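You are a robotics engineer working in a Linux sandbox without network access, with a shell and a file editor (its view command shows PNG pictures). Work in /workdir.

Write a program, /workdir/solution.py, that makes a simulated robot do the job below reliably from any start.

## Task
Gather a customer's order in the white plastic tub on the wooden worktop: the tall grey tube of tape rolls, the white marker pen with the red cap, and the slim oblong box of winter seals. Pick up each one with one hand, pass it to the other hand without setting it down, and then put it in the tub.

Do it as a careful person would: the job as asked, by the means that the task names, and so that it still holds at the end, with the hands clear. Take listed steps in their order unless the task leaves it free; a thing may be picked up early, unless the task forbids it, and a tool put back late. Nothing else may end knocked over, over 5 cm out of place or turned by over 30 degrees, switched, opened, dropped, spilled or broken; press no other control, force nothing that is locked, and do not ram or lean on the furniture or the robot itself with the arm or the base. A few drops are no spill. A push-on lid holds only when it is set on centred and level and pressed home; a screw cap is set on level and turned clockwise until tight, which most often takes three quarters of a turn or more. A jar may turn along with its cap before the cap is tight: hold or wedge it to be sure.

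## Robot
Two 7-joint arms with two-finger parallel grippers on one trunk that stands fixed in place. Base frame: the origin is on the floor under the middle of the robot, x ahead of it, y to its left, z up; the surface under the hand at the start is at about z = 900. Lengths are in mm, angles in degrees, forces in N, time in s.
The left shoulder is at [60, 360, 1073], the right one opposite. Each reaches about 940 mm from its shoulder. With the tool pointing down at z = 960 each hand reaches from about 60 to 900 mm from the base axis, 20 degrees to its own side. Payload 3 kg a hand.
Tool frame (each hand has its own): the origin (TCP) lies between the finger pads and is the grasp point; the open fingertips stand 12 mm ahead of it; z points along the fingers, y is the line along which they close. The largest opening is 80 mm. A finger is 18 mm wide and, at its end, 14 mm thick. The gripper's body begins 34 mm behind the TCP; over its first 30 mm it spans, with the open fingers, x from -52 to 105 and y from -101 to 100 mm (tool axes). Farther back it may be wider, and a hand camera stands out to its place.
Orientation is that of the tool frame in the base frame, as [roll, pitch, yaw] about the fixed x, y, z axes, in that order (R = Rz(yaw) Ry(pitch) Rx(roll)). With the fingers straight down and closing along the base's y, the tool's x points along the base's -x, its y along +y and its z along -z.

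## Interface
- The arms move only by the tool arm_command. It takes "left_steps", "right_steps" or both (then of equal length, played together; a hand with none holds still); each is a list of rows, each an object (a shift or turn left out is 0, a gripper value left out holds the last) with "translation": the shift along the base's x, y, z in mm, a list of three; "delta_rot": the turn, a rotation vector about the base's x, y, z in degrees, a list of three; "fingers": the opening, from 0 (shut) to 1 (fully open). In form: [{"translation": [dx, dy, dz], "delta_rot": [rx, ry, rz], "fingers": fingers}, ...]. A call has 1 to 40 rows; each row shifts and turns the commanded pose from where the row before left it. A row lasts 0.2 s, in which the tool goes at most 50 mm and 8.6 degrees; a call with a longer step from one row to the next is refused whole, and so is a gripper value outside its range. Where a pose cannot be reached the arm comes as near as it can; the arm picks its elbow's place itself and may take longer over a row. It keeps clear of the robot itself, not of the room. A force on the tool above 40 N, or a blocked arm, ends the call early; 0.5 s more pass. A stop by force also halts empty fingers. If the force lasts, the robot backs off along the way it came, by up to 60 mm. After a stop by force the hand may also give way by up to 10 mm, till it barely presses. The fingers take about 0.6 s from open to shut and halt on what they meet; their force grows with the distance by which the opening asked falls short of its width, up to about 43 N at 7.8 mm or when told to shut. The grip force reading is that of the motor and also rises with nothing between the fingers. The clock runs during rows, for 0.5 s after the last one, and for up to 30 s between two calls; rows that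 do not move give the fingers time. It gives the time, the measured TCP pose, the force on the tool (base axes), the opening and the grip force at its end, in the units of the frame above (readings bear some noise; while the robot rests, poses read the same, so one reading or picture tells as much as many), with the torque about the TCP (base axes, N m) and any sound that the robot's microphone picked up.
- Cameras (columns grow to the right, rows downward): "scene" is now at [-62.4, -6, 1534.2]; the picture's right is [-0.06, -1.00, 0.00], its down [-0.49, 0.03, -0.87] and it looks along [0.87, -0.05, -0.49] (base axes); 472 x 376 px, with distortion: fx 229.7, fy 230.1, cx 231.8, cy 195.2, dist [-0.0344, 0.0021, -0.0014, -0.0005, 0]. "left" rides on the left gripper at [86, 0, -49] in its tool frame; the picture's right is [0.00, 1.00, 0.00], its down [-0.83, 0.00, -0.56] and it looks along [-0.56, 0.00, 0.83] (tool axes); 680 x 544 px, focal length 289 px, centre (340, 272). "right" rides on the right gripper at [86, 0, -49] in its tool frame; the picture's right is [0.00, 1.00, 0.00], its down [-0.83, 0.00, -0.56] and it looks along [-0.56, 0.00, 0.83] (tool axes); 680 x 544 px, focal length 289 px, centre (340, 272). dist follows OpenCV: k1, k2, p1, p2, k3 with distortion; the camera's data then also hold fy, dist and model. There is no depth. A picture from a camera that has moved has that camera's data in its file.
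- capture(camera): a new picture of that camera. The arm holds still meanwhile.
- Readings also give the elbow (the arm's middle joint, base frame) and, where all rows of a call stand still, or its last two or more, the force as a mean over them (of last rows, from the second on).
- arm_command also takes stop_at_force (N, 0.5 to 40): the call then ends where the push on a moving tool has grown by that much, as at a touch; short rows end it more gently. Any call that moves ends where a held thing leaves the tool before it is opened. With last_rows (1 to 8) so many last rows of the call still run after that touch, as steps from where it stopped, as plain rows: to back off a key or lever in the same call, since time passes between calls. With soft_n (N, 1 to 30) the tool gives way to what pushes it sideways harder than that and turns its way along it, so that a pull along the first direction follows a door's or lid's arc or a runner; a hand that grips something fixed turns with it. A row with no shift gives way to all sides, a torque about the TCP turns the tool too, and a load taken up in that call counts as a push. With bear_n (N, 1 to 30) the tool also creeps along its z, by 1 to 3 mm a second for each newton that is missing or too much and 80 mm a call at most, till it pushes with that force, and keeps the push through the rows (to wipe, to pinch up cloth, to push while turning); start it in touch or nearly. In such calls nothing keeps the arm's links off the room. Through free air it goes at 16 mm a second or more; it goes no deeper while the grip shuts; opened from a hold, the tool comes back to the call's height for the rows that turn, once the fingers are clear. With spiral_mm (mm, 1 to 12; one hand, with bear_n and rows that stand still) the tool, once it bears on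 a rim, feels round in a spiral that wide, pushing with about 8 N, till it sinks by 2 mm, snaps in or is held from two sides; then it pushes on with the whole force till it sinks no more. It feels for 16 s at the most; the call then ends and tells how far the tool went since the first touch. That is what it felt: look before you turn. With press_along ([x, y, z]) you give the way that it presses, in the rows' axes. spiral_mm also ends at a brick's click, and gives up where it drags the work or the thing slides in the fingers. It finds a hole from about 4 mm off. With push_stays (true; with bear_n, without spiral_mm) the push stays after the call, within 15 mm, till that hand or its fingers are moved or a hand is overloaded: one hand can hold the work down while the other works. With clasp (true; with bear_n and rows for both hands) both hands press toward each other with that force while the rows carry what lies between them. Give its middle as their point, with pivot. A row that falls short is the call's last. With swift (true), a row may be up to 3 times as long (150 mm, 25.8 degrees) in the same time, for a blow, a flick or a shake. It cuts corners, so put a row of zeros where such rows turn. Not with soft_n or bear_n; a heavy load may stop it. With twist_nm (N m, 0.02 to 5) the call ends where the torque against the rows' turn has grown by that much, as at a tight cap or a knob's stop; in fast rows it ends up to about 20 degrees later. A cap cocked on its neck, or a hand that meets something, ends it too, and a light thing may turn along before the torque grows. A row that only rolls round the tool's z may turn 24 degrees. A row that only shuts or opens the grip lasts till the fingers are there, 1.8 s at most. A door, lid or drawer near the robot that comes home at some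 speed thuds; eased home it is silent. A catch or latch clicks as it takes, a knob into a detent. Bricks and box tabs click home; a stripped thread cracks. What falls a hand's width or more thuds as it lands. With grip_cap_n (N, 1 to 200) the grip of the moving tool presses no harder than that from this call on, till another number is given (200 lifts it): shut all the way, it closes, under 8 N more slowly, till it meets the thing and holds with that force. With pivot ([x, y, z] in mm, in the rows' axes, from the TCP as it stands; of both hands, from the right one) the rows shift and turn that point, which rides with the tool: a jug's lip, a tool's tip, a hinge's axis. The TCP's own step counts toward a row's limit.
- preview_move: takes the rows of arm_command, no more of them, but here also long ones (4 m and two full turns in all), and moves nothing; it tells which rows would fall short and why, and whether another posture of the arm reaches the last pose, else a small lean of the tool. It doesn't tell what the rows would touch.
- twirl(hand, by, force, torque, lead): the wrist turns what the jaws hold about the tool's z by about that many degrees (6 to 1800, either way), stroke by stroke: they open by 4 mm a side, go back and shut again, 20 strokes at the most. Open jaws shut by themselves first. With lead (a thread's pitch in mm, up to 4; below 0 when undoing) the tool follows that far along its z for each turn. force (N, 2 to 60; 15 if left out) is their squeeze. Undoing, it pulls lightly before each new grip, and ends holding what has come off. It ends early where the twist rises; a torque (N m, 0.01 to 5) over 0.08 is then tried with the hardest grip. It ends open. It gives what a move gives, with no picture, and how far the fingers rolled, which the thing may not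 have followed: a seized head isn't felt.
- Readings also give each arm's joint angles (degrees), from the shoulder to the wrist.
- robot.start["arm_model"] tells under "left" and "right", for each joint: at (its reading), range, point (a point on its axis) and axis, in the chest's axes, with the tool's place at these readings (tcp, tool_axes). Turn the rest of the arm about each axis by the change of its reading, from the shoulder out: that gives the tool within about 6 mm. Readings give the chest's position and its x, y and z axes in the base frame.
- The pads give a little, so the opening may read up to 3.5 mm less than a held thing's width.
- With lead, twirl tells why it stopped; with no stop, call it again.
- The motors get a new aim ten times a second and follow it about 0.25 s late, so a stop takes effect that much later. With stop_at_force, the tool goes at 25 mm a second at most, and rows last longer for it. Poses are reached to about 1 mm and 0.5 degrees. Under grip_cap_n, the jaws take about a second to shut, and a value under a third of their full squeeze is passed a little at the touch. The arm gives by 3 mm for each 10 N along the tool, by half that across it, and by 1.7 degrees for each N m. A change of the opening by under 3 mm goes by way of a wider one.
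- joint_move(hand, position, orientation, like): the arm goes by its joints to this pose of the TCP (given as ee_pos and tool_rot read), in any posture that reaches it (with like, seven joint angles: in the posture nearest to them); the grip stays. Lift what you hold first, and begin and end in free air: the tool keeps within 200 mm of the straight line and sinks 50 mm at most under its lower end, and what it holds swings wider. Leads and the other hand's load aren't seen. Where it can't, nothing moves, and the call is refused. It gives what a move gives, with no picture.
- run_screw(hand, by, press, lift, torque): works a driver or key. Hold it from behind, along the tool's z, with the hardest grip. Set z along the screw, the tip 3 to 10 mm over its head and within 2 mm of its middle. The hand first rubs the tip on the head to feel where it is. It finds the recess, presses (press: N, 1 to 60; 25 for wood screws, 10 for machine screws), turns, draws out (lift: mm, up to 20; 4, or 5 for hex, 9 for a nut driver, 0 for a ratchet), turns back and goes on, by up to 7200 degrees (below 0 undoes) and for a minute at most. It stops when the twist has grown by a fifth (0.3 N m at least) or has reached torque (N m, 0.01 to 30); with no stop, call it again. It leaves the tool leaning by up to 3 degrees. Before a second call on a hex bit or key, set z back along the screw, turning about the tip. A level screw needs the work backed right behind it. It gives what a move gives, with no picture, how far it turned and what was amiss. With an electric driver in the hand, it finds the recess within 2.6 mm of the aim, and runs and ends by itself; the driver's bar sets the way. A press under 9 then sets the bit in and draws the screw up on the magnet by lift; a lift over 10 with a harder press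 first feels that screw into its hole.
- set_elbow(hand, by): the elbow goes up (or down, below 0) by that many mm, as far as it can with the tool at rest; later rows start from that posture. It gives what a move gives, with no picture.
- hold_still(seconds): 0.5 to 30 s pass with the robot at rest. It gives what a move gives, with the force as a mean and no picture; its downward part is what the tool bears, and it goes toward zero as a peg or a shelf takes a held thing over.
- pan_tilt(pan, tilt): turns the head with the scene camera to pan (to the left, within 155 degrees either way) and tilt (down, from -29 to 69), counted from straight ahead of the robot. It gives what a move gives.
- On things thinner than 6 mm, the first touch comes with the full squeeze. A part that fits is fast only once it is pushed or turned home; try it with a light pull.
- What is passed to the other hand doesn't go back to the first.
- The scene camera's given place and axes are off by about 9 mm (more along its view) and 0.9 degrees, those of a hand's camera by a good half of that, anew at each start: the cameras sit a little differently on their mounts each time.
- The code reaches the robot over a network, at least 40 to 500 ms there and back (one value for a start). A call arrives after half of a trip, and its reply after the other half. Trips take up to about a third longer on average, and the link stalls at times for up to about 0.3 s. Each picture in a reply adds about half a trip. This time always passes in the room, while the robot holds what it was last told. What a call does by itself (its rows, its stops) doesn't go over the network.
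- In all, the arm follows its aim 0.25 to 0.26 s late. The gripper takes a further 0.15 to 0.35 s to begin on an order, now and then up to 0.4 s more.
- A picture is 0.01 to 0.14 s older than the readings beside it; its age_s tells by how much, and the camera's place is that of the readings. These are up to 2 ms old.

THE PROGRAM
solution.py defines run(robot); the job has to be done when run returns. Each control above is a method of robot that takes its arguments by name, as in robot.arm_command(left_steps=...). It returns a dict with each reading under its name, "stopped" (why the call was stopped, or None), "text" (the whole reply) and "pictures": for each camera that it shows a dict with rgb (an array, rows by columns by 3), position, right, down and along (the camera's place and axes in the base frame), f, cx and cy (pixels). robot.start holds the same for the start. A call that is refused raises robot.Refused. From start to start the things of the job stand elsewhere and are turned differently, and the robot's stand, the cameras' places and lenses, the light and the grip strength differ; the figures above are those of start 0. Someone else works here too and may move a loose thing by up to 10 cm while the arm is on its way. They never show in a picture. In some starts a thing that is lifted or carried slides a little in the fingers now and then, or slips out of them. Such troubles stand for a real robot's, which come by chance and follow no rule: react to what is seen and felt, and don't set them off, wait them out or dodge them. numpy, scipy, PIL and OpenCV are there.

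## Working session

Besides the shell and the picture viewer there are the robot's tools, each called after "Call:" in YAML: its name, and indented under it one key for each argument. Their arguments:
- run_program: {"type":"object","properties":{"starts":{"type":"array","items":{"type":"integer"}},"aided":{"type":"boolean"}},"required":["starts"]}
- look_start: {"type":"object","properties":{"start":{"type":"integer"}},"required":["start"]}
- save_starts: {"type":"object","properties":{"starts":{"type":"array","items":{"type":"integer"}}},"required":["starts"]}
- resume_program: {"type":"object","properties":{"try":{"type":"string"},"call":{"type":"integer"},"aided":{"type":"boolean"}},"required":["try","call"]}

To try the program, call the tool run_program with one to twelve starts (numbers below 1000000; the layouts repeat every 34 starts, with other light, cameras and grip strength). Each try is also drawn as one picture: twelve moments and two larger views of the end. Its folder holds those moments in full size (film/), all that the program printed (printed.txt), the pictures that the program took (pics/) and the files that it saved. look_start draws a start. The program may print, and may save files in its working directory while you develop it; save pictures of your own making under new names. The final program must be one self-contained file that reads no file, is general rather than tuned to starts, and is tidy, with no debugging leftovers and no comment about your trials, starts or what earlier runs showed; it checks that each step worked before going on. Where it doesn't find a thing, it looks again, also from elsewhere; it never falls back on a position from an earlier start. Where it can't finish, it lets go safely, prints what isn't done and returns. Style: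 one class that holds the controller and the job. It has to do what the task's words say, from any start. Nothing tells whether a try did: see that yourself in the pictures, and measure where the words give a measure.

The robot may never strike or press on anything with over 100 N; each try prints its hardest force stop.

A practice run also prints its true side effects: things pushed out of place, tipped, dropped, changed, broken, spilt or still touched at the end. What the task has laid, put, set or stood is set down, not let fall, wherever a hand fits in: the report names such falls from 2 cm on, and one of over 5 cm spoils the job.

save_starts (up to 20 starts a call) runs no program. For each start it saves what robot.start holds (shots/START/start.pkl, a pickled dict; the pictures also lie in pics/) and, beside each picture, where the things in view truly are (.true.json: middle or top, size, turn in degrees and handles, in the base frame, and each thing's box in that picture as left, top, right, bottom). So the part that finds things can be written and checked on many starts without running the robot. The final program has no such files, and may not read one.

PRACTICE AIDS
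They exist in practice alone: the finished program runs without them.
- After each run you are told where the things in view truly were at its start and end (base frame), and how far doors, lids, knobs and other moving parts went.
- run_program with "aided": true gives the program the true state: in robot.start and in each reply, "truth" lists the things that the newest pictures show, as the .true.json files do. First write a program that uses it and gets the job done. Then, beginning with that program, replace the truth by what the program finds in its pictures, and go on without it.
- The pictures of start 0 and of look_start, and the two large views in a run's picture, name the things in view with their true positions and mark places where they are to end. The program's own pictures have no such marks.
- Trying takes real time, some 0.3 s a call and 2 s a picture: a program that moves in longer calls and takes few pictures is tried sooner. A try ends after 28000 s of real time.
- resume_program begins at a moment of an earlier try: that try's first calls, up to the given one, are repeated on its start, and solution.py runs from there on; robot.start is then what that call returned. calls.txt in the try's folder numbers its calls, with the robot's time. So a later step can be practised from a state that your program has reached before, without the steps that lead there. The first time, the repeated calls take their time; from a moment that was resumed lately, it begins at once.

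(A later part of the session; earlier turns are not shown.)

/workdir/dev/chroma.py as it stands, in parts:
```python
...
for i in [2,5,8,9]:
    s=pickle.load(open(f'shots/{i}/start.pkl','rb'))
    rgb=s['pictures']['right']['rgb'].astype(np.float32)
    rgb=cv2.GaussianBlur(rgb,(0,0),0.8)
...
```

View /workdir/pics/a.png

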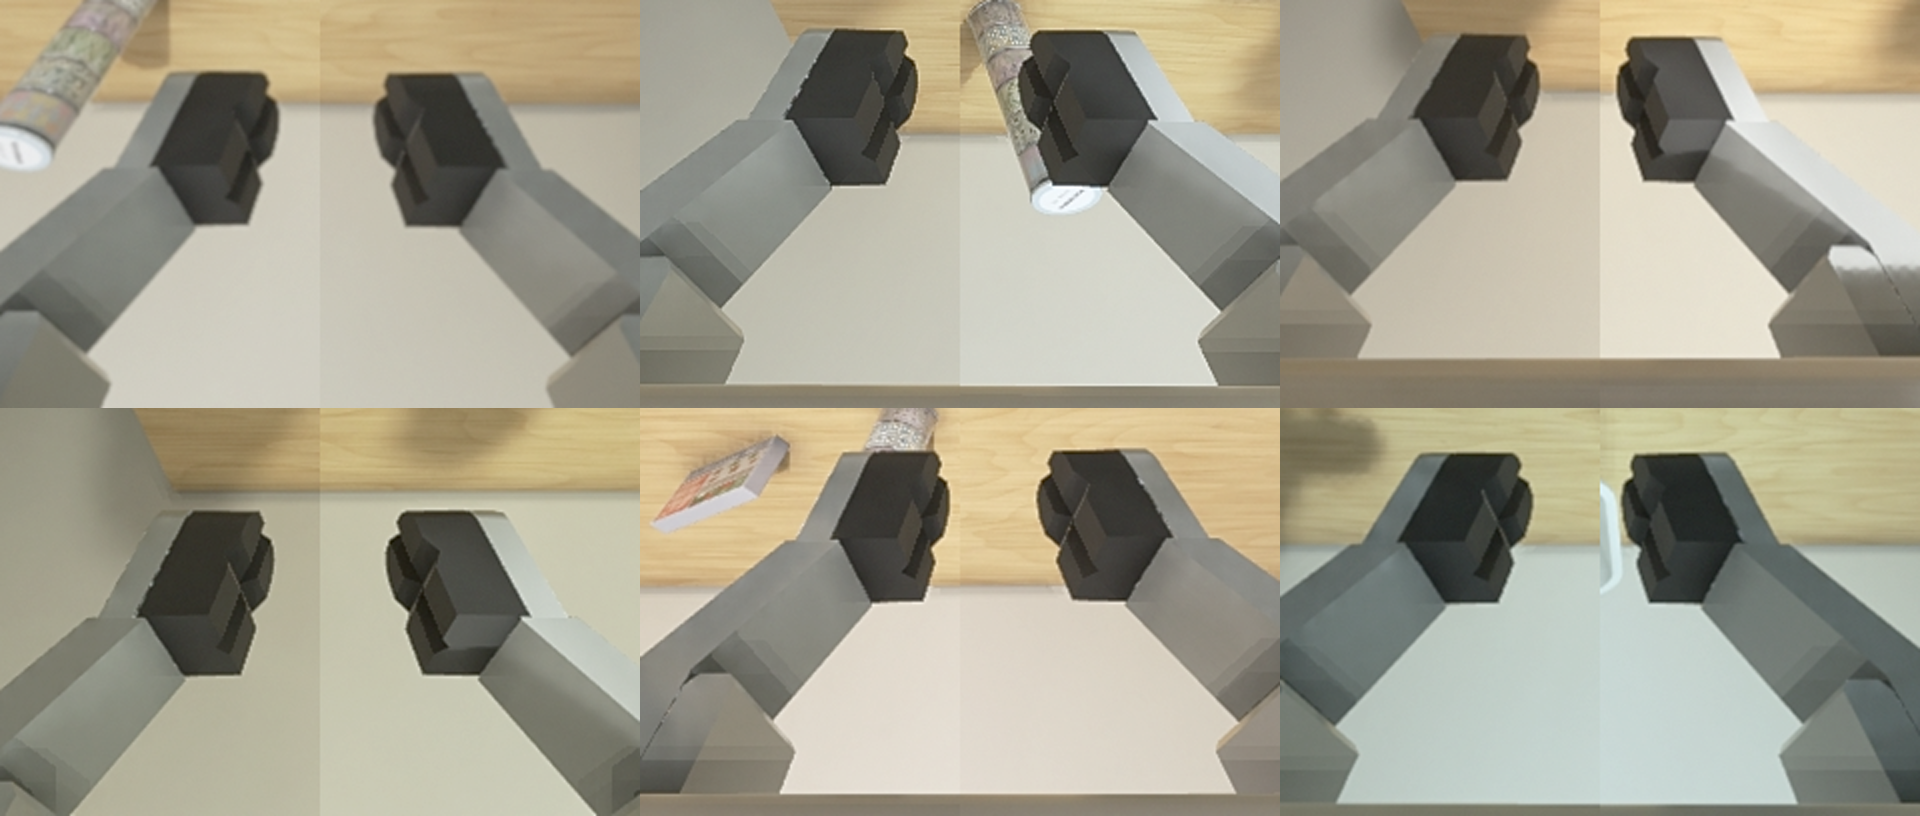

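```bash
cd /workdir; cat > dev/pads.py <<'E'
import pickle,cv2,numpy as np
from scipy import ndimage
np.set_printoptions(suppress=True,precision=2,linewidth=150)
# outline of the left-in-picture pad, px in a typical picture (start 0 left)
def pad_feats(rgb):
    g=cv2.GaussianBlur(rgb.astype(np.float32).mean(2),(0,0),0.7)
    out=[]
    for side in (0,1):
        im=g if side==0 else g[:,::-1]
        roi=im[310:510,120:290]
        sm=cv2.blur(roi,(35,55))
        r,c=np.unravel_index(sm.argmin(),sm.shape)
        r+=310;c+=120
        dark=sm.min()
        win=im[r-55:r+55,c-25:c+45]
        m=(win<dark+0.35*(np.percentile(win,85)-dark)).astype(np.uint8)
        m=cv2.morphologyEx(m,cv2.MORPH_OPEN,np.ones((5,5),np.uint8))
        lab,n=ndimage.label(m); k=np.bincount(lab.ravel())[1:].argmax()+1
        m=lab==k
        ui=np.nonzero(m.any(0))[0].max()+c-25
        cols=slice(ui-24,ui-11)
        L=np.sqrt(im)
        def edge(p,lo,hi,sgn):
            d=sgn*np.gradient(p); i=lo+d[lo:hi].argmax()
            return i+0.5*(d[i-1]-d[i+1])/(d[i-1]-2*d[i]+d[i+1])
        p=L[:,cols].mean(1)
        top=edge(p,r-55,r-20,-1)
        p=L[:,ui-34:ui-18].mean(1)
        bot=edge(p,int(top)+65,int(top)+92,1)
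        p=L[int(top)+19:int(top)+30].mean(0)
        u=edge(p,ui-5,ui+6,1)
        out+= [top,bot,u if side==0 else 679-u]
    return np.array(out)
if __name__=='__main__':
    F=[]
    for i in range(34):
        s=pickle.load(open(f'shots/{i}/start.pkl','rb'))
        for c in('left','right'):
            F.append(pad_feats(s['pictures'][c]['rgb']))
    F=np.array(F); np.save('dev/F.npy',F)
    print(F.mean(0),F.std(0)); print(F[:8])
    u,s,v=np.linalg.svd(F-F.mean(0),full_matrices=False); print(s/np.sqrt(len(F))); print(v)
    print(np.abs((u*s)[:,4:]).max(0))
E
python3 dev/pads.py
```

```text
[368.43 444.79 224.67 368.61 444.98 452.4 ] [11.64 15.64 12.55 11.55 15.42 13.73]
[[375.71 451.79 228.66 376.44 452.66 456.77]
 [354.88 432.03 228.04 354.9  432.17 459.03]
 [378.95 455.07 221.39 380.9  456.61 444.93]
 [364.56 434.16 226.65 366.2  436.71 439.25]
 [373.58 453.1  211.78 372.37 451.35 449.01]
 [382.48 462.03 242.98 381.46 461.88 478.  ]
 [361.77 440.57 221.82 361.47 440.15 454.79]
 [357.08 429.76 219.04 358.08 430.25 438.08]]
[27.98 16.09  7.25  1.5   0.64  0.27]
[[-0.4  -0.56  0.15 -0.4  -0.55 -0.2 ]
 [-0.05 -0.03  0.67 -0.02 -0.    0.74]
 [-0.34  0.08 -0.66 -0.35  0.04  0.57]
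 [-0.47 -0.53 -0.04  0.46  0.53 -0.  ]
 [-0.44  0.41  0.3  -0.49  0.46 -0.3 ]
 [ 0.55 -0.49 -0.02 -0.51  0.44  0.02]]
[2.33 0.73]
```

```bash
cd /workdir; cat > dev/cam.py <<'E'
import numpy as np,cv2,json,sys
sys.path.insert(0,'/workdir/dev')
from pads import pad_feats
from scipy.optimize import least_squares
from scipy.spatial.transform import Rotation as Rot
C0=np.array([86.,0,-49]); R0=np.array([[0,1,0],[-.8265,0,-.5629],[-.5629,0,.8265]])
PT=np.array([[9,-45,10.4],[-9,-45,-5.0],[-8,-40,9.8],[9,45,10.4],[-9,45,-5.0],[-8,40,9.8]])
def pred(p):
    R=Rot.from_rotvec(p[3:],degrees=True).as_matrix()
    q=(PT-C0)@R0.T-p[:3]; q=q@R
    uv=288.8*q[:,:2]/q[:,2:]+[339.5,271.5]
    return uv[np.arange(6),[1,1,0,1,1,0]]
def calib(rgb):
    F=pad_feats(rgb)
    r=least_squares(lambda p:np.r_[(pred(p)-F)/0.5,p[:3]/4,p[3:]/0.35],np.zeros(6))
    return r.x,r.fun
def load(path,cal=None):
    j=json.load(open(path[:-4]+'.json')); im=cv2.imread(path)
    R=np.array([j['right'],j['down'],j['along']]); C=np.array(j['position'])
    if cal is not None:
        C=C+cal[:3]@R; R=Rot.from_rotvec(cal[3:],degrees=True).as_matrix().T@R
    return im,C,R,j['f']
def ortho(im,C,R,f,c,yaw,z,half=120,s=3):
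    a=np.radians(yaw); g=np.arange(-half*s,half*s)/s
    U,V=np.meshgrid(g,g)
    P=np.stack([c[0]+U*np.cos(a)-V*np.sin(a),c[1]+U*np.sin(a)+V*np.cos(a),np.full_like(U,z)],-1)
    q=(P-C)@R.T
    return cv2.remap(im,(f*q[...,0]/q[...,2]+339.5).astype(np.float32),(f*q[...,1]/q[...,2]+271.5).astype(np.float32),cv2.INTER_CUBIC)
if __name__=='__main__':
    np.set_printoptions(suppress=True,precision=2,linewidth=150)
    print(pred(np.zeros(6)))
    cal,res=calib(cv2.imread('runs/003_start0/pics/000_left.png')[:,:,::-1]); print(cal,res)
    ims=[]
    for n,z in(('003',1010),('003',907),('006',907)):
        o=ortho(*load(f'runs/003_start0/pics/{n}_left.png',cal),(659,187),-40,z,s=2.5)
        for k in range(-120,120,10):
            i=int((k+120)*2.5)
            cv2.line(o,(i,296),(i,304 if k%50 else 312),(0,0,255),1);cv2.line(o,(296,i),(304 if k%50 else 312,i),(0,0,255),1)
        ims.append(o)
    cv2.imwrite('pics/a.png',np.hstack(ims))
E
python3 dev/cam.py
```

```text
[365.87 444.28 225.7  365.87 444.28 453.3 ]
[-1.04 -3.72 -0.1  -0.41 -0.09 -0.11] [-1.95  1.97  1.47 -2.04  1.88 -1.48 -0.26 -0.93 -0.02 -1.16 -0.25 -0.31]
```

View /workdir/pics/a.png

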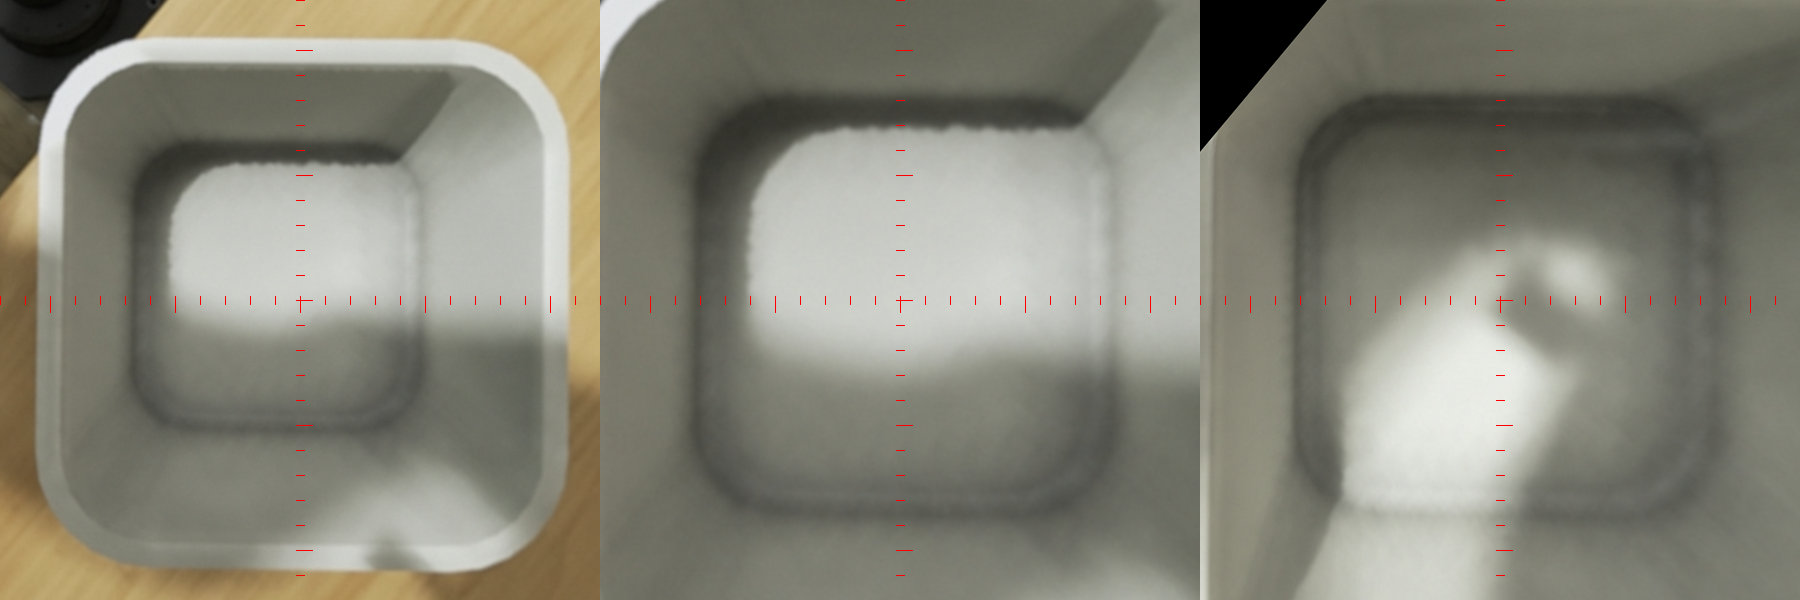

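```bash
cd /workdir
cat > solution.py <<'E'
import numpy as np, time
from scipy.spatial.transform import Rotation as Rot
np.set_printoptions(suppress=True,precision=1,linewidth=150)
def fr(z,x):
    z=np.array(z,float);z/=np.linalg.norm(z);x=np.array(x,float);x-=z*(x@z);x/=np.linalg.norm(x)
    return Rot.from_matrix(np.c_[x,np.cross(z,x),z])
def run(robot):
    st=robot.start
    T={t['name']:t for t in st['truth']}
    cur={h:(np.array(st[h+'_ee_pos']),Rot.from_euler('xyz',st[h+'_tool_rot'],degrees=True)) for h in('left','right')}
    def go(h,p=None,R=None,f=None,v=45,**k):
        p0,R0=cur[h]; p=p0 if p is None else np.array(p,float); R=R0 if R is None else R
        d=p-p0; rv=(R*R0.inv()).as_rotvec(degrees=True)
        n=int(max(np.linalg.norm(d)/v,np.linalg.norm(rv)/8,0))+1
        r={'translation':(d/n).tolist(),'delta_rot':(rv/n).tolist()}
        if f is not None: r['fingers']=f
        r=robot.arm_command(**{h+'_steps':[r]*n},**k)
        m=np.array(r[h+'_ee_pos']),Rot.from_euler('xyz',r[h+'_tool_rot'],degrees=True)
        cur[h]=m if r['stopped'] else (p,R)
        extra=[l for l in r['text'].split('\n') if not l.startswith(('left_','right_','time'))and 'allow a turn' not in l]
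        print(h[0],p,'err',m[0]-p,round((m[1]*R.inv()).magnitude()*57.3,1),'gap',r[h+'_finger_gap'],r[h+'_grip_force'],'F',r['left_ft_force'],r['right_ft_force'],r['stopped'],r['time'],extra)
        return r
    def cap(c,name):
        r=robot.capture(camera=c)
        print('  TRUTH',[(t['centre'],t['yaw'],t['tilt'],t['foot_top_z']) for t in r['truth'] if name in t['name']])
    def weigh(h):
        r=robot.hold_still(seconds=1); print('  W',r[h+'_ft_force'],r[h+'_moment'])
    D=[0,0,-1]; tub=np.array(T['white tub']['centre'])
    LH=fr([0,-1,0],[0,0,1]); RD=fr(D,[-1,0,0]); H=np.array([620,0,1150.])
    def place(h,xy,R,z):
        go(h,[H[0],200,1270],LH); go(h,[xy[0],xy[1],1250],R)
        go(h,[xy[0],xy[1],z+25]); go(h,[xy[0],xy[1],z-15],v=4,stop_at_force=3)
    # tube
    c=np.array(T['tape tube']['centre'])
    go('right',c+[0,0,150],RD); weigh('right'); go('right',c+[0,0,71],v=25); go('right',f=0); go('right',c+[0,0,200]); weigh('right'); cap('right','tube')
    go('right',H+[0,-71,0],fr([0,1,0],[-1,0,0])); go('right',H+[0,-71,0],fr([0,1,0],[0,0,1])); weigh('right'); cap('right','tube')
    go('left',[620,200,1300],fr(D,[0,-1,0])); go('left',H+[0,160,0],LH); cap('left','tube')
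    go('left',H+[0,71,0],v=20); go('left',f=0); go('right',f=1); go('right',H+[0,-200,0]); cap('left','tube')
    a=np.radians(70);u=np.array([np.cos(a),np.sin(a),0]);w=np.array([-u[1],u[0],0])
    place('left',tub+50*u,fr(D,-u),1067); cap('left','tube'); go('left',f=1); go('left',cur['left'][0]+[0,0,150]); cap('left','tube')
    for name,key,off,z,L in(('marker pen','pen',30,911,135),('half-size winter seal box','box',30,940,125)):
        t=T[name];a=np.radians(t['yaw']);e=np.array([np.cos(a),np.sin(a),0]); e*=np.sign(e[0])
        c=np.array(t['centre']); g=c-e*off; g[2]=z+3
        go('right',[620,-200,1200],fr(D,[0,1,0]))
        go('right',g+[0,0,120],fr(D,-e)); go('right',g,v=20,stop_at_force=5); go('right',f=0); go('right',g+[0,0,150]); weigh('right'); cap('right',key)
        go('right',H+[0,-off,0],fr(D,[0,1,0])); go('right',H+[0,-off,0],fr(D,[1,.1,0])) if 0 else None
        go('right',H+[0,-off,0],RD); go('right',H+[0,-off,0],fr(D,[0,-1,0]))
        dz=c[2]-g[2]
        go('left',[620,200,1300],fr(D,[0,-1,0])); go('left',H+[0,160,dz],LH); cap('left',key)
        go('left',H+[0,L/2-12,dz],v=20); go('left',f=0); go('right',f=1); go('right',H+[0,-off,60]);go('right',H+[0,-200,100],RD); cap('left',key)
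        if key=='pen': place('left',tub-45*u+30*w,fr([0,0,-1]+0.12*w,-u),907+L-12)
        else: place('left',tub-45*u-30*w,fr([0,0,-1]+0.25*u,-u),907+L-12)
        cap('left',key); go('left',f=1); go('left',cur['left'][0]+[0,0,150]); cap('left',key)
E

```

```text
(no output)
```

Call:
run_program:
  starts: [16]
  aided: true

```text
start 16: the program ran to its end; ended at 149 s after 81 calls; force stops 0; side effects: none; picture: runs/004_start16/film.png
truly, at the start (base frame, mm): tape tube middle [618.0, -293.0, 989.0], turned 139.0 degrees; white tub middle [607.0, 290.0, 955.0], turned 70.0 degrees; marker pen middle [692.0, 4.0, 909.0], turned 168.0 degrees; half-size winter seal box middle [680.0, -145.0, 930.0], turned -170.0 degrees
truly, at the end (base frame, mm): tape tube middle [623.0, 338.0, 993.0], turned -70.0 degrees; white tub middle [607.0, 290.0, 955.0], turned 70.0 degrees; marker pen middle [661.0, -32.0, 908.0], turned 152.0 degrees; half-size winter seal box middle [667.0, -146.0, 930.0], turned -170.0 degrees
truly, parts that move: top drawer slides from 0 (shut) to 475 (open) mm: 0 at the start, 0 to 0 on the way, 0 at the end; second drawer slides from 0 (shut) to 475 (open) mm: 0 at the start, 0 to 0 on the way, 0 at the end
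', 'head pan, tilt: [1.8, 30.7]']
r [ 620.  -30. 1150.] err [-0.6  0.   0.4] 0.3 gap 79.8 0.1 F [-0.6, 1.3, -0.2] [0.2, 0.0, 0.6] None 130.5 ['chest position: [0.1, 0.1, 1073.2]', 'chest axes: [[1.0, 0.0, 0.0], [0.0, 1.0, 0.0], [0.0, 0.0, 1.0]]', 'head pan, tilt: [1.8, 30.7]']
r [ 620.  -30. 1210.] err [0.4 0.7 1.5] 0.3 gap 79.8 0.0 F [0.5, 0.0, -0.9] [-0.6, 0.5, 0.2] None 131.6 ['chest position: [0.1, -0.0, 1073.2]', 'chest axes: [[1.0, 0.0, 0.0], [0.0, 1.0, 0.0001], [0.0, -0.0001, 1.0]]', 'head pan, tilt: [1.8, 30.7]']
r [ 620. -200. 1250.] err [0.5 0.  0.2] 0.1 gap 79.8 0.0 F [-0.5, -0.8, 0.3] [0.4, 0.9, 0.0] None 134.8 ['chest position: [0.1, -0.0, 1073.2]', 'chest axes: [[1.0, -0.0001, -0.0001], [0.0001, 1.0, 0.0], [0.0001, 0.0, 1.0]]', 'head pan, tilt: [1.8, 30.7]']
  TRUTH [([667.0, -146.0, 930.0], -170.0, 0, [900.0, 960.0])]
l [ 620.  200. 1270.] err [ 0.7  0.1 -0.2] 0.2 gap 0.2 21.5 F [-0.1, -0.4, 0.0] [0.1, -0.5, 0.7] None 136.8 ['chest position: [0.2, -0.0, 1073.2]', 'chest axes: [[1.0, 0.0001, -0.0001], [-0.0001, 1.0, 0.0001], [0.0001, -0.0001, 1.0]]', 'head pan, tilt: [1.8, 30.7]']
l [ 619.8  237.5 1250. ] err [0.3 0.3 0.3] 0.3 gap 0.2 21.4 F [-0.4, -0.1, 1.3] [-1.3, -0.7, 0.1] None 140.3 ['chest position: [0.1, 0.2, 1073.2]', 'chest axes: [[1.0, 0.0, 0.0], [0.0, 1.0, -0.0001], [0.0, 0.0001, 1.0]]', 'head pan, tilt: [1.8, 30.7]']
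l [ 619.8  237.5 1045. ] err [-0.5  0.9  1.1] 0.3 gap 0.2 21.1 F [-0.6, -0.1, 0.6] [0.1, -0.5, 0.2] None 142.0 ['chest position: [-0.1, 0.1, 1073.2]', 'chest axes: [[1.0, 0.0, 0.0002], [0.0, 1.0, 0.0], [-0.0002, 0.0, 1.0]]', 'head pan, tilt: [1.8, 30.7]']
l [ 619.8  237.5 1005. ] err [0.7 0.5 0.7] 0.4 gap 0.2 21.2 F [-0.6, 0.2, 0.4] [-0.4, 0.0, 0.7] None 144.9 ['chest position: [-0.0, 0.1, 1073.2]', 'chest axes: [[1.0, 0.0, 0.0001], [0.0, 1.0, 0.0], [-0.0001, 0.0, 1.0]]', 'head pan, tilt: [1.8, 30.7]']
  TRUTH [([667.0, -146.0, 930.0], -170.0, 0, [900.0, 960.0])]
l [ 619.8  237.5 1005. ] err [0.8 0.5 0.7] 0.4 gap 79.8 0.1 F [0.4, 0.0, 0.4] [0.5, 0.0, -0.1] None 146.9 ['chest position: [0.1, 0.1, 1073.2]', 'chest axes: [[1.0, 0.0, 0.0], [0.0, 1.0, 0.0], [0.0, 0.0, 1.0]]', 'head pan, tilt: [1.8, 30.7]']
l [ 619.8  237.5 1155. ] err [0.  0.6 1.2] 0.4 gap 79.8 0.0 F [0.8, -0.3, -0.1] [1.3, -0.5, -0.4] None 148.3 ['chest position: [0.2, 0.2, 1073.2]', 'chest axes: [[1.0, 0.0, -0.0002], [0.0, 1.0, -0.0001], [0.0002, 0.0001, 1.0]]', 'head pan, tilt: [1.8, 30.7]']
  TRUTH [([667.0, -146.0, 930.0], -170.0, 0, [900.0, 960.0])]
```

```bash
cd /workdir; sed "s/\['chest position.*//" runs/004_start16/printed.txt | cut -c1-170 | head -62
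```

```text
r [ 618. -293. 1139.] err [-0.8  0.2 -0.3] 0.0 gap 80.1 0.0 F [-0.2, 0.1, -0.6] [-0.1, -0.1, 0.3] None 2.6 
  W [-0.4, -0.4, -0.6] [-0.03, 0.02, 0.0]
r [ 618. -293. 1060.] err [-0.3  0.3  0.3] 0.0 gap 80.1 0.1 F [0.1, 0.0, 0.1] [-0.4, -0.6, -0.3] None 6.6 
r [ 618. -293. 1060.] err [-0.3  0.2  0.3] 0.0 gap 51.9 27.5 F [0.4, 0.5, 0.1] [-0.8, -0.1, -0.4] None 8.4 
r [ 618. -293. 1189.] err [ 0.9 -0.9 -2.6] 0.1 gap 51.9 26.3 F [0.4, -0.9, -0.4] [-0.5, -0.4, -2.9] None 9.7 
  W [0.7, -1.0, -1.4] [-0.02, 0.01, -0.03]
  TRUTH [([619.0, -294.0, 1116.0], 139.0, 0, [1027.0, 1205.0])]
r [ 620.  -71. 1150.] err [-0.1 -0.6 -0.4] 0.2 gap 51.9 27.2 F [0.1, 0.0, -0.3] [0.2, 0.8, -1.1] None 15.0 
r [ 620.  -71. 1150.] err [ 0.4 -0.5 -0.2] 0.5 gap 51.9 26.7 F [0.6, 0.2, -0.1] [-0.3, 0.3, -0.8] None 18.1 
  W [0.6, 0.2, -1.4] [-0.12, 0.04, -0.01]
  TRUTH [([620.0, 0.0, 1150.0], 0.0, 90, [1113.0, 1187.0])]
l [ 620.  200. 1300.] err [-0.9 -0.3 -0.1] 0.4 gap 79.8 0.0 F [0.1, 0.9, -0.6] [-0.3, -0.2, -2.2] None 23.2 
l [ 620.  160. 1150.] err [0.4 0.8 1.8] 0.1 gap 79.8 0.1 F [-0.5, 0.0, -0.1] [-0.9, 0.3, -1.4] None 26.3 
  TRUTH [([620.0, 0.0, 1150.0], 0.0, 90, [1113.0, 1187.0])]
l [ 620.   71. 1150.] err [0.  1.2 0. ] 0.1 gap 79.8 0.1 F [0.0, 0.5, -0.8] [1.1, 0.8, -0.9] None 28.3 
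l [ 620.   71. 1150.] err [-0.4  0.9  0.2] 0.2 gap 51.9 27.2 F [1.3, 1.9, 0.0] [-1.8, -0.2, -1.2] None 30.1 
r [ 620.  -71. 1150.] err [-0.2 -0.6 -0.1] 0.2 gap 80.1 0.1 F [-0.1, 0.3, -0.1] [0.2, -0.6, 0.3] None 31.6 
r [ 620. -200. 1150.] err [0.9 0.7 0.4] 0.2 gap 80.1 0.1 F [0.2, -0.1, -0.5] [-0.2, 1.2, 0.1] None 32.9 
  TRUTH [([619.0, -1.0, 1149.0], 0.0, 90, [1112.0, 1187.0])]
l [ 620.  200. 1270.] err [ 0.3  0.2 -0.1] 0.2 gap 51.9 27.2 F [0.8, -0.1, -1.9] [0.3, -0.2, -0.1] None 34.7 
l [ 624.1  337.  1250. ] err [-0.4  0.1  0.1] 0.2 gap 51.9 27.6 F [0.0, 0.0, -1.3] [0.3, 0.3, 0.5] None 37.8 
l [ 624.1  337.  1092. ] err [-2.   0.2  1. ] 0.4 gap 51.9 27.5 F [-0.3, -0.2, -2.5] [-0.1, -0.2, 0.2] None 39.3 
l [ 624.1  337.  1052. ] err [-0.9  0.5 13.4] 0.1 gap 51.9 27.3 F [-0.1, 0.4, -0.5] [-0.3, 1.6, -0.5] stopped in row 9 (left hand): the force on the tool changed by as mu
  TRUTH [([623.0, 338.0, 993.0], -70.0, 180, [904.0, 1082.0])]
l [ 623.2  337.5 1065.4] err [0. 0. 0.] 0.1 gap 80.1 0.1 F [-0.4, 0.5, 0.6] [-0.1, -0.6, -0.4] None 43.5 
l [ 623.2  337.5 1215.4] err [-0.1 -1.3  0.3] 0.1 gap 80.1 0.0 F [1.2, 0.3, -0.2] [0.2, -0.4, -0.3] None 45.0 
  TRUTH [([623.0, 338.0, 993.0], -70.0, 180, [904.0, 1082.0])]
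r [ 620. -200. 1200.] err [ 0.6 -0.4  1. ] 0.3 gap 80.1 0.0 F [0.6, -0.1, 1.3] [-0.1, 0.0, 0.6] None 48.4 
r [ 662.7   10.2 1034. ] err [ 1.8  1.  -0.2] 0.4 gap 80.1 0.0 F [-0.5, -0.7, 0.0] [-0.1, 0.8, 0.2] None 51.2 
r [662.7  10.2 914. ] err [ 0.7 -0.1  0.8] 0.4 gap 80.1 0.0 F [-0.4, -0.4, 0.7] [0.0, 0.5, -0.1] None 56.7 
r [662.7  10.2 914. ] err [ 0.8 -0.2  1. ] 0.4 gap 19.2 27.0 F [-0.5, 0.3, -1.2] [0.0, -0.4, -0.7] None 58.2 
r [ 662.7   10.2 1064. ] err [ 1.4 -0.9  1.1] 0.4 gap 19.1 27.5 F [0.2, -0.2, 0.7] [0.1, 0.7, 1.2] None 59.8 
  W [0.7, 0.4, 0.5] [-0.03, 0.0, -0.01]
  TRUTH [([693.0, 3.0, 1058.0], 168.0, 2, [1047.0, 1069.0])]
r [ 620.  -30. 1150.] err [ 12.4  10.3 -23.8] 21.2 gap 0.0 20.6 F [0.3, -0.3, -0.6] [-0.1, -0.8, -0.2] stopped in row 9 (right hand): the held thing left the tool; the co
r [ 620.  -30. 1150.] err [-0.4  0.   0.7] 0.2 gap 0.0 21.1 F [0.4, -0.2, -0.3] [-0.2, -0.2, -0.4] None 66.8 
r [ 620.  -30. 1150.] err [-0.5  0.6  0. ] 0.4 gap 0.0 21.1 F [-0.6, -0.1, -0.6] [-0.4, 0.7, 0.0] None 69.9 
l [ 620.  200. 1300.] err [ 0.1 -1.1 -0.9] 0.2 gap 80.1 0.1 F [0.7, 0.6, 0.3] [0.4, -0.2, -0.3] None 71.5 
l [ 620.  160. 1145.] err [ 0.5 -0.5  0.9] 0.1 gap 80.1 0.0 F [-0.3, 0.3, 0.2] [0.1, -0.2, 0.4] None 74.8 
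  TRUTH [([661.0, -32.0, 908.0], 152.0, 162, [896.0, 921.0])]
l [ 620.    55.5 1145. ] err [ 0.4 -0.6  0.3] 0.1 gap 80.1 0.0 F [0.4, 0.1, -0.3] [0.3, 0.0, -0.2] None 77.0 
l [ 620.    55.5 1145. ] err [ 0.4 -0.7  0.5] 0.2 gap 0.0 18.5 F [0.4, -0.2, 0.5] [0.8, 0.3, 0.2] None 78.9 
r [ 620.  -30. 1150.] err [-0.6  0.4  0.2] 0.1 gap 80.1 0.0 F [-0.4, 0.5, 0.0] [-0.3, -0.5, 0.0] None 80.4 
r [ 620.  -30. 1210.] err [-0.1  0.1  0.4] 0.2 gap 80.1 0.2 F [0.4, -0.2, -0.6] [0.4, -0.6, -0.4] None 81.6 
r [ 620. -200. 1250.] err [-1.4 -0.1  0.2] 0.3 gap 80.1 0.1 F [-0.4, 0.5, 0.3] [-0.4, -0.1, -0.3] None 84.7 
  TRUTH [([661.0, -32.0, 908.0], 152.0, 162, [896.0, 921.0])]
l [ 620.  200. 1270.] err [ 0.3 -0.6 -0.4] 0.3 gap 0.0 19.0 F [0.2, -0.8, 0.2] [-0.2, -0.6, -0.7] None 86.7 
l [ 563.4  258.  1250. ] err [ 0.7 -0.3  0.2] 0.2 gap 0.0 19.0 F [0.1, -0.3, -0.7] [-0.7, 0.4, 0.9] None 89.8 
l [ 563.4  258.  1055. ] err [-0.  -1.4  0.7] 0.3 gap 0.0 18.6 F [-0.2, 0.6, 1.1] [0.2, -0.1, 0.2] None 91.5 
l [ 563.4  258.  1015. ] err [-0.  -0.6 -0.4] 0.2 gap 0.0 18.7 F [0.1, -0.8, 0.6] [0.1, 0.2, -0.3] None 94.4 
  TRUTH [([661.0, -32.0, 908.0], 152.0, 162, [896.0, 921.0])]
l [ 563.4  258.  1015. ] err [-0.1 -0.6 -0.1] 0.2 gap 79.6 0.0 F [0.4, 0.8, 0.2] [-0.6, 0.1, -0.4] None 96.2 
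l [ 563.4  258.  1165. ] err [ 0.3 -0.4  0.4] 0.3 gap 79.6 0.0 F [0.8, 0.6, -0.8] [0.8, -0.6, -0.5] None 97.7 
  TRUTH [([661.0, -32.0, 908.0], 152.0, 162, [896.0, 921.0])]
r [ 620. -200. 1200.] err [-0.6  0.6  0.1] 0.5 gap 80.1 0.1 F [-0.9, 0.9, -0.7] [0.6, 0.4, 0.1] None 101.1 
r [ 650.5 -150.2 1063. ] err [-1.3  0.6  0.4] 0.2 gap 80.1 0.0 F [-0.7, -0.4, 0.4] [-0.8, 0.5, 0.4] None 104.4 
r [ 650.5 -150.2  943. ] err [-1.7 -0.4  0.3] 0.2 gap 80.1 0.1 F [0.2, 0.5, -0.6] [-0.8, 0.6, 0.5] None 109.8 
r [ 650.5 -150.2  943. ] err [-1.7 -0.4  0.4] 0.2 gap 17.6 27.1 F [0.9, -0.4, -0.2] [0.7, 0.1, -1.0] None 111.3 
r [ 650.5 -150.2 1093. ] err [-1.  -0.7 -0.1] 0.3 gap 0.1 21.4 F [1.0, -1.1, -0.7] [-0.4, 0.8, -0.8] None 112.9 
  W [0.8, -0.2, -0.8] [0.0, 0.0, 0.01]
  TRUTH [([667.0, -146.0, 930.0], -170.0, 0, [900.0, 960.0])]
r [ 620.  -30. 1150.] err [  29.7 -121.1  -57.8] 99.6 gap 0.1 20.7 F [0.0, -0.6, -0.1] [0.0, -0.2, 0.0] stopped in row 1 (right hand): the held thing left the tool; the c
```

```bash
cd /workdir
python3 - <<'E'
s=open('solution.py').read()
s=s.replace("""        print(h[0],p,'err',m[0]-p,round((m[1]*R.inv()).magnitude()*57.3,1),'gap',r[h+'_finger_gap'],r[h+'_grip_force'],'F',r['left_ft_force'],r['right_ft_force'],r['stopped'],r['time'],extra)""",
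"""        extra=[l for l in extra if not l.startswith(('chest','head'))]
        if r['stopped'] or extra or f is not None: print(h[0],p,'gap',r[h+'_finger_gap'],r[h+'_grip_force'],r['stopped'],r['time'],extra)""")
open('solution.py','w').write(s)
E
```

```text
(no output)
```

Call:
run_program:
  starts: [50,84]
  aided: true

```text
start 50: the program ran to its end; ended at 151 s after 81 calls; force stops 0; side effects: none; picture: runs/005_start50/film.png
truly, at the start (base frame, mm): tape tube middle [618.0, -293.0, 989.0], turned 139.0 degrees; white tub middle [607.0, 290.0, 955.0], turned 70.0 degrees; marker pen middle [692.0, 4.0, 909.0], turned 168.0 degrees; half-size winter seal box middle [680.0, -145.0, 930.0], turned -170.0 degrees
truly, at the end (base frame, mm): tape tube middle [622.0, 337.0, 993.0], turned -69.0 degrees; white tub middle [607.0, 290.0, 955.0], turned 70.0 degrees; marker pen middle [682.0, -83.0, 908.0], turned 169.0 degrees; half-size winter seal box middle [629.0, 264.0, 966.0], turned -95.0 degrees
truly, parts that move: top drawer slides from 0 (shut) to 475 (open) mm: 0 at the start, 0 to 0 on the way, 0 at the end; second drawer slides from 0 (shut) to 475 (open) mm: 0 at the start, 0 to 0 on the way, 0 at the end

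r [ 618. -293. 1060.] gap 52.2 42.9 None 6.4 []
  W [0.0, -0.3, -1.1] [0.0, 0.0, -0.01]
  TRUTH [([618.0, -294.0, 1119.0], 139.0, 1, [1029.0, 1208.0])]
  W [-0.2, 0.5, -2.1] [-0.12, -0.03, 0.0]
  TRUTH [([622.0, -1.0, 1149.0], 0.0, 90, [1112.0, 1187.0])]
  TRUTH [([622.0, -1.0, 1149.0], 0.0, 90, [1112.0, 1187.0])]
l [ 620.   71. 1150.] gap 51.8 42.7 None 27.6 []
r [ 620.  -71. 1150.] gap 80.0 0.1 None 28.9 []
  TRUTH [([620.0, -1.0, 1149.0], -1.0, 90, [1111.0, 1186.0])]
l [ 624.1  337.  1052. ] gap 51.8 43.0 stopped in row 9 (left hand): the force on the tool changed by as much as was asked; the commanded pose now lies on the row's line, as far along as the tool got 39.1 ["stopped in row 9 (left hand): the force on the tool changed by as much as was asked; the commanded pose now lies on the row's line, as far along as the tool got"]
  TRUTH [([623.0, 337.0, 993.0], -69.0, 180, [904.0, 1082.0])]
l [ 623.7  336.6 1066. ] gap 80.1 0.0 None 40.6 []
  TRUTH [([622.0, 337.0, 993.0], -69.0, 180, [904.0, 1082.0])]
r [662.7  10.2 914. ] gap 0.0 30.7 None 55.2 []
  W [0.3, -0.2, -0.8] [0.0, 0.0, -0.01]
  TRUTH [([682.0, -83.0, 908.0], 169.0, 145, [894.0, 922.0])]
  TRUTH [([682.0, -83.0, 908.0], 169.0, 145, [894.0, 922.0])]
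l [ 620.    55.5 1145. ] gap 0.1 29.9 None 77.4 []
r [ 620.  -30. 1150.] gap 79.1 0.0 None 79.3 []
  TRUTH [([682.0, -83.0, 908.0], 169.0, 145, [894.0, 922.0])]
  TRUTH [([682.0, -83.0, 908.0], 169.0, 145, [894.0, 922.0])]
l [ 563.4  258.  1015. ] gap 79.2 0.1 None 94.6 []
  TRUTH [([682.0, -83.0, 908.0], 169.0, 145, [894.0, 922.0])]
r [ 650.5 -150.2  943. ] gap 17.2 43.4 None 110.1 []
  W [0.1, 1.1, -0.5] [0.0, 0.02, -0.02]
  TRUTH [([679.0, -147.0, 1077.0], -170.0, 0, [1047.0, 1108.0])]
  TRUTH [([619.0, 2.0, 1136.0], -90.0, 0, [1106.0, 1166.0])]
l [ 620.    50.5 1137. ] gap 15.7 43.1 None 131.5 []
r [ 620.  -30. 1150.] gap 79.5 0.3 None 133.3 []
  TRUTH [([621.0, 1.0, 1136.0], -90.0, 0, [1106.0, 1166.0])]
l [ 619.8  237.5 1005. ] gap 15.7 42.5 stopped in row 8 (left hand): the force on the tool changed by as much as was asked; the commanded pose now lies on the row's line, as far along as the tool got 146.9 ["stopped in row 8 (left hand): the force on the tool changed by as much as was asked; the commanded pose now lies on the row's line, as far along as the tool got"]
  TRUTH [([624.0, 249.0, 972.0], 71.0, 104, [904.0, 1040.0])]
l [ 620.3  239.3 1022. ] gap 79.8 0.3 None 148.8 []
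  TRUTH [([629.0, 264.0, 966.0], -95.0, 90, [904.0, 1029.0])]

start 84: the program ran to its end; ended at 172 s after 81 calls; force stops 0; side effects: none; picture: runs/005_start84/film.png
truly, at the start (base frame, mm): tape tube middle [618.0, -293.0, 989.0], turned 139.0 degrees; white tub middle [607.0, 290.0, 955.0], turned 70.0 degrees; marker pen middle [692.0, 4.0, 909.0], turned 168.0 degrees; half-size winter seal box middle [680.0, -145.0, 930.0], turned -170.0 degrees
truly, at the end (base frame, mm): tape tube middle [623.0, 335.0, 993.0], turned -69.0 degrees; white tub middle [607.0, 290.0, 955.0], turned 70.0 degrees; marker pen middle [599.0, 286.0, 912.0], turned 175.0 degrees; half-size winter seal box middle [621.0, 239.0, 973.0], turned 71.0 degrees
truly, parts that move: top drawer slides from 0 (shut) to 475 (open) mm: 0 at the start, 0 to 0 on the way, 0 at the end; second drawer slides from 0 (shut) to 475 (open) mm: 0 at the start, 0 to 0 on the way, 0 at the end
 -71. 1150.] gap 80.1 0.0 None 33.9 []
  TRUTH [([621.0, -2.0, 1150.0], 0.0, 90, [1112.0, 1187.0])]
l [ 624.1  337.  1052. ] gap 52.0 36.8 stopped in row 9 (left hand): the force on the tool changed by as much as was asked; the commanded pose now lies on the row's line, as far along as the tool got 45.7 ["stopped in row 9 (left hand): the force on the tool changed by as much as was asked; the commanded pose now lies on the row's line, as far along as the tool got"]
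  TRUTH [([624.0, 335.0, 993.0], -69.0, 180, [904.0, 1082.0])]
l [ 624.3  335.8 1065.2] gap 79.9 0.1 None 47.8 []
  TRUTH [([623.0, 335.0, 993.0], -69.0, 180, [904.0, 1082.0])]
r [662.7  10.2 914. ] gap 19.2 36.7 None 63.6 []
  W [-0.8, -0.7, 0.0] [0.01, 0.02, -0.02]
  TRUTH [([691.0, 4.0, 1058.0], 168.0, 0, [1049.0, 1067.0])]
  TRUTH [([620.0, -1.0, 1146.0], -90.0, 0, [1136.0, 1155.0])]
l [ 620.    55.5 1145. ] gap 16.1 36.9 None 87.5 []
r [ 620.  -30. 1150.] gap 79.2 0.1 None 89.2 []
  TRUTH [([618.0, -1.0, 1146.0], -89.0, 0, [1136.0, 1155.0])]
l [ 563.4  258.  1015. ] gap 16.0 36.8 stopped in row 9 (left hand): the force on the tool changed by as much as was asked; the commanded pose now lies on the row's line, as far along as the tool got 104.4 ["stopped in row 9 (left hand): the force on the tool changed by as much as was asked; the commanded pose now lies on the row's line, as far along as the tool got"]
  TRUTH [([555.0, 261.0, 972.0], 163.0, 90, [904.0, 1040.0])]
l [ 562.5  259.  1029.4] gap 80.0 0.0 None 106.9 []
  TRUTH [([599.0, 282.0, 912.0], 173.0, 54, [898.0, 926.0])]
r [ 650.5 -150.2  943. ] gap 17.4 36.8 None 123.8 []
  W [0.0, -0.3, -0.9] [0.0, 0.03, 0.01]
  TRUTH [([680.0, -144.0, 1079.0], -170.0, 0, [1049.0, 1109.0])]
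  TRUTH [([620.0, -2.0, 1137.0], -90.0, 1, [1107.0, 1167.0])]
l [ 620.    50.5 1137. ] gap 16.6 37.0 None 149.6 []
r [ 620.  -30. 1150.] gap 79.8 0.0 None 151.4 []
  TRUTH [([620.0, -2.0, 1137.0], -90.0, 0, [1106.0, 1167.0])]
l [ 619.8  237.5 1005. ] gap 16.6 36.8 stopped in row 6 (left hand): the force on the tool changed by as much as was asked; the commanded pose now lies on the row's line, as far along as the tool got 166.5 ["stopped in row 6 (left hand): the force on the tool changed by as much as was asked; the commanded pose now lies on the row's line, as far along as the tool got"]
  TRUTH [([625.0, 249.0, 979.0], 70.0, 104, [911.0, 1047.0])]
l [ 620.8  237.6 1029.8] gap 79.8 0.1 None 169.2 []
  TRUTH [([621.0, 239.0, 973.0], 71.0, 117, [904.0, 1043.0])]
```

```bash
cd /workdir
cat > dev/wood.py <<'E'
import pickle,cv2,numpy as np
np.set_printoptions(suppress=True,precision=2,linewidth=150)
out=[]
for i in range(34):
    s=pickle.load(open(f'shots/{i}/start.pkl','rb'))
    for c in('left','right'):
        p=s['pictures'][c]
        L=np.log(cv2.GaussianBlur(p['rgb'].astype(np.float32),(0,0),0.8)+6)
        lum=L.mean(2); yb=(L[...,0]+L[...,1])/2-L[...,2]; rg=L[...,0]-L[...,1]
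        X,Y=np.meshgrid(np.arange(540,1000,4.),np.arange(-500,500,4.))
        q=(np.stack([X,Y,0*X+900],-1)-p['position'])@np.array([p['right'],p['down'],p['along']]).T
        u=(p['f']*q[...,0]/q[...,2]+340).astype(int);v=(p['f']*q[...,1]/q[...,2]+272).astype(int)
        ok=(u>=0)&(u<680)&(v>=0)&(v<345);u=u[ok];v=v[ok]
        a,l,r=yb[v,u],lum[v,u],rg[v,u]
        m=np.abs(a-np.median(a))<.15
        for k in range(3):
            A=np.c_[np.ones(len(l)),l-5]; co=np.linalg.lstsq(A[m],a[m],rcond=None)[0]; e=a-A@co; m=np.abs(e)<.12
        out.append([*co,e[m].std(),np.percentile(e[m],1),np.median(r[m]),r[m].std(),np.median(p['rgb'][v[m],u[m],0]),(p['rgb'][v[m],u[m],0]>250).mean(),np.median(yb[490:510,320:360])])
out=np.array(out);print('ref slope std p1 rg rgstd R sat wall');print(np.percentile(out,[0,10,50,90,100],axis=0))
import glob
f=sorted(glob.glob('runs/005_start84/pics/*.png'))[3:];print([x[-13:] for x in f])
ims=[cv2.resize(cv2.imread(x),(476,381),interpolation=cv2.INTER_AREA) for x in f]
ims=[ims[k] for k in (0,2,4,5,6,7,9,10,11,12,14,15)]
cv2.imwrite('pics/a.png',np.vstack([np.hstack(ims[k:k+4]) for k in(0,4,8)]))
E
python3 dev/wood.py
```

```text
ref slope std p1 rg rgstd R sat wall
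[[  0.36  -0.15   0.02  -0.11   0.04   0.03 168.     0.    -0.03]
 [  0.45  -0.13   0.03  -0.11   0.12   0.04 181.7    0.     0.07]
 [  0.5   -0.08   0.03  -0.09   0.16   0.05 205.5    0.     0.12]
 [  0.55  -0.04   0.04  -0.07   0.2    0.06 227.6    0.09   0.19]
 [  0.65  -0.02   0.04  -0.06   0.26   0.07 254.     0.69   0.29]]
['009_right.png', '014_right.png', '/018_left.png', '/024_left.png', '/031_left.png', '/035_left.png', '045_right.png', '/053_left.png', '/060_left.png', '/067_left.png', '/071_left.png', '080_right.png', '/088_left.png', '/095_left.png', '/101_left.png', '/105_left.png']
```

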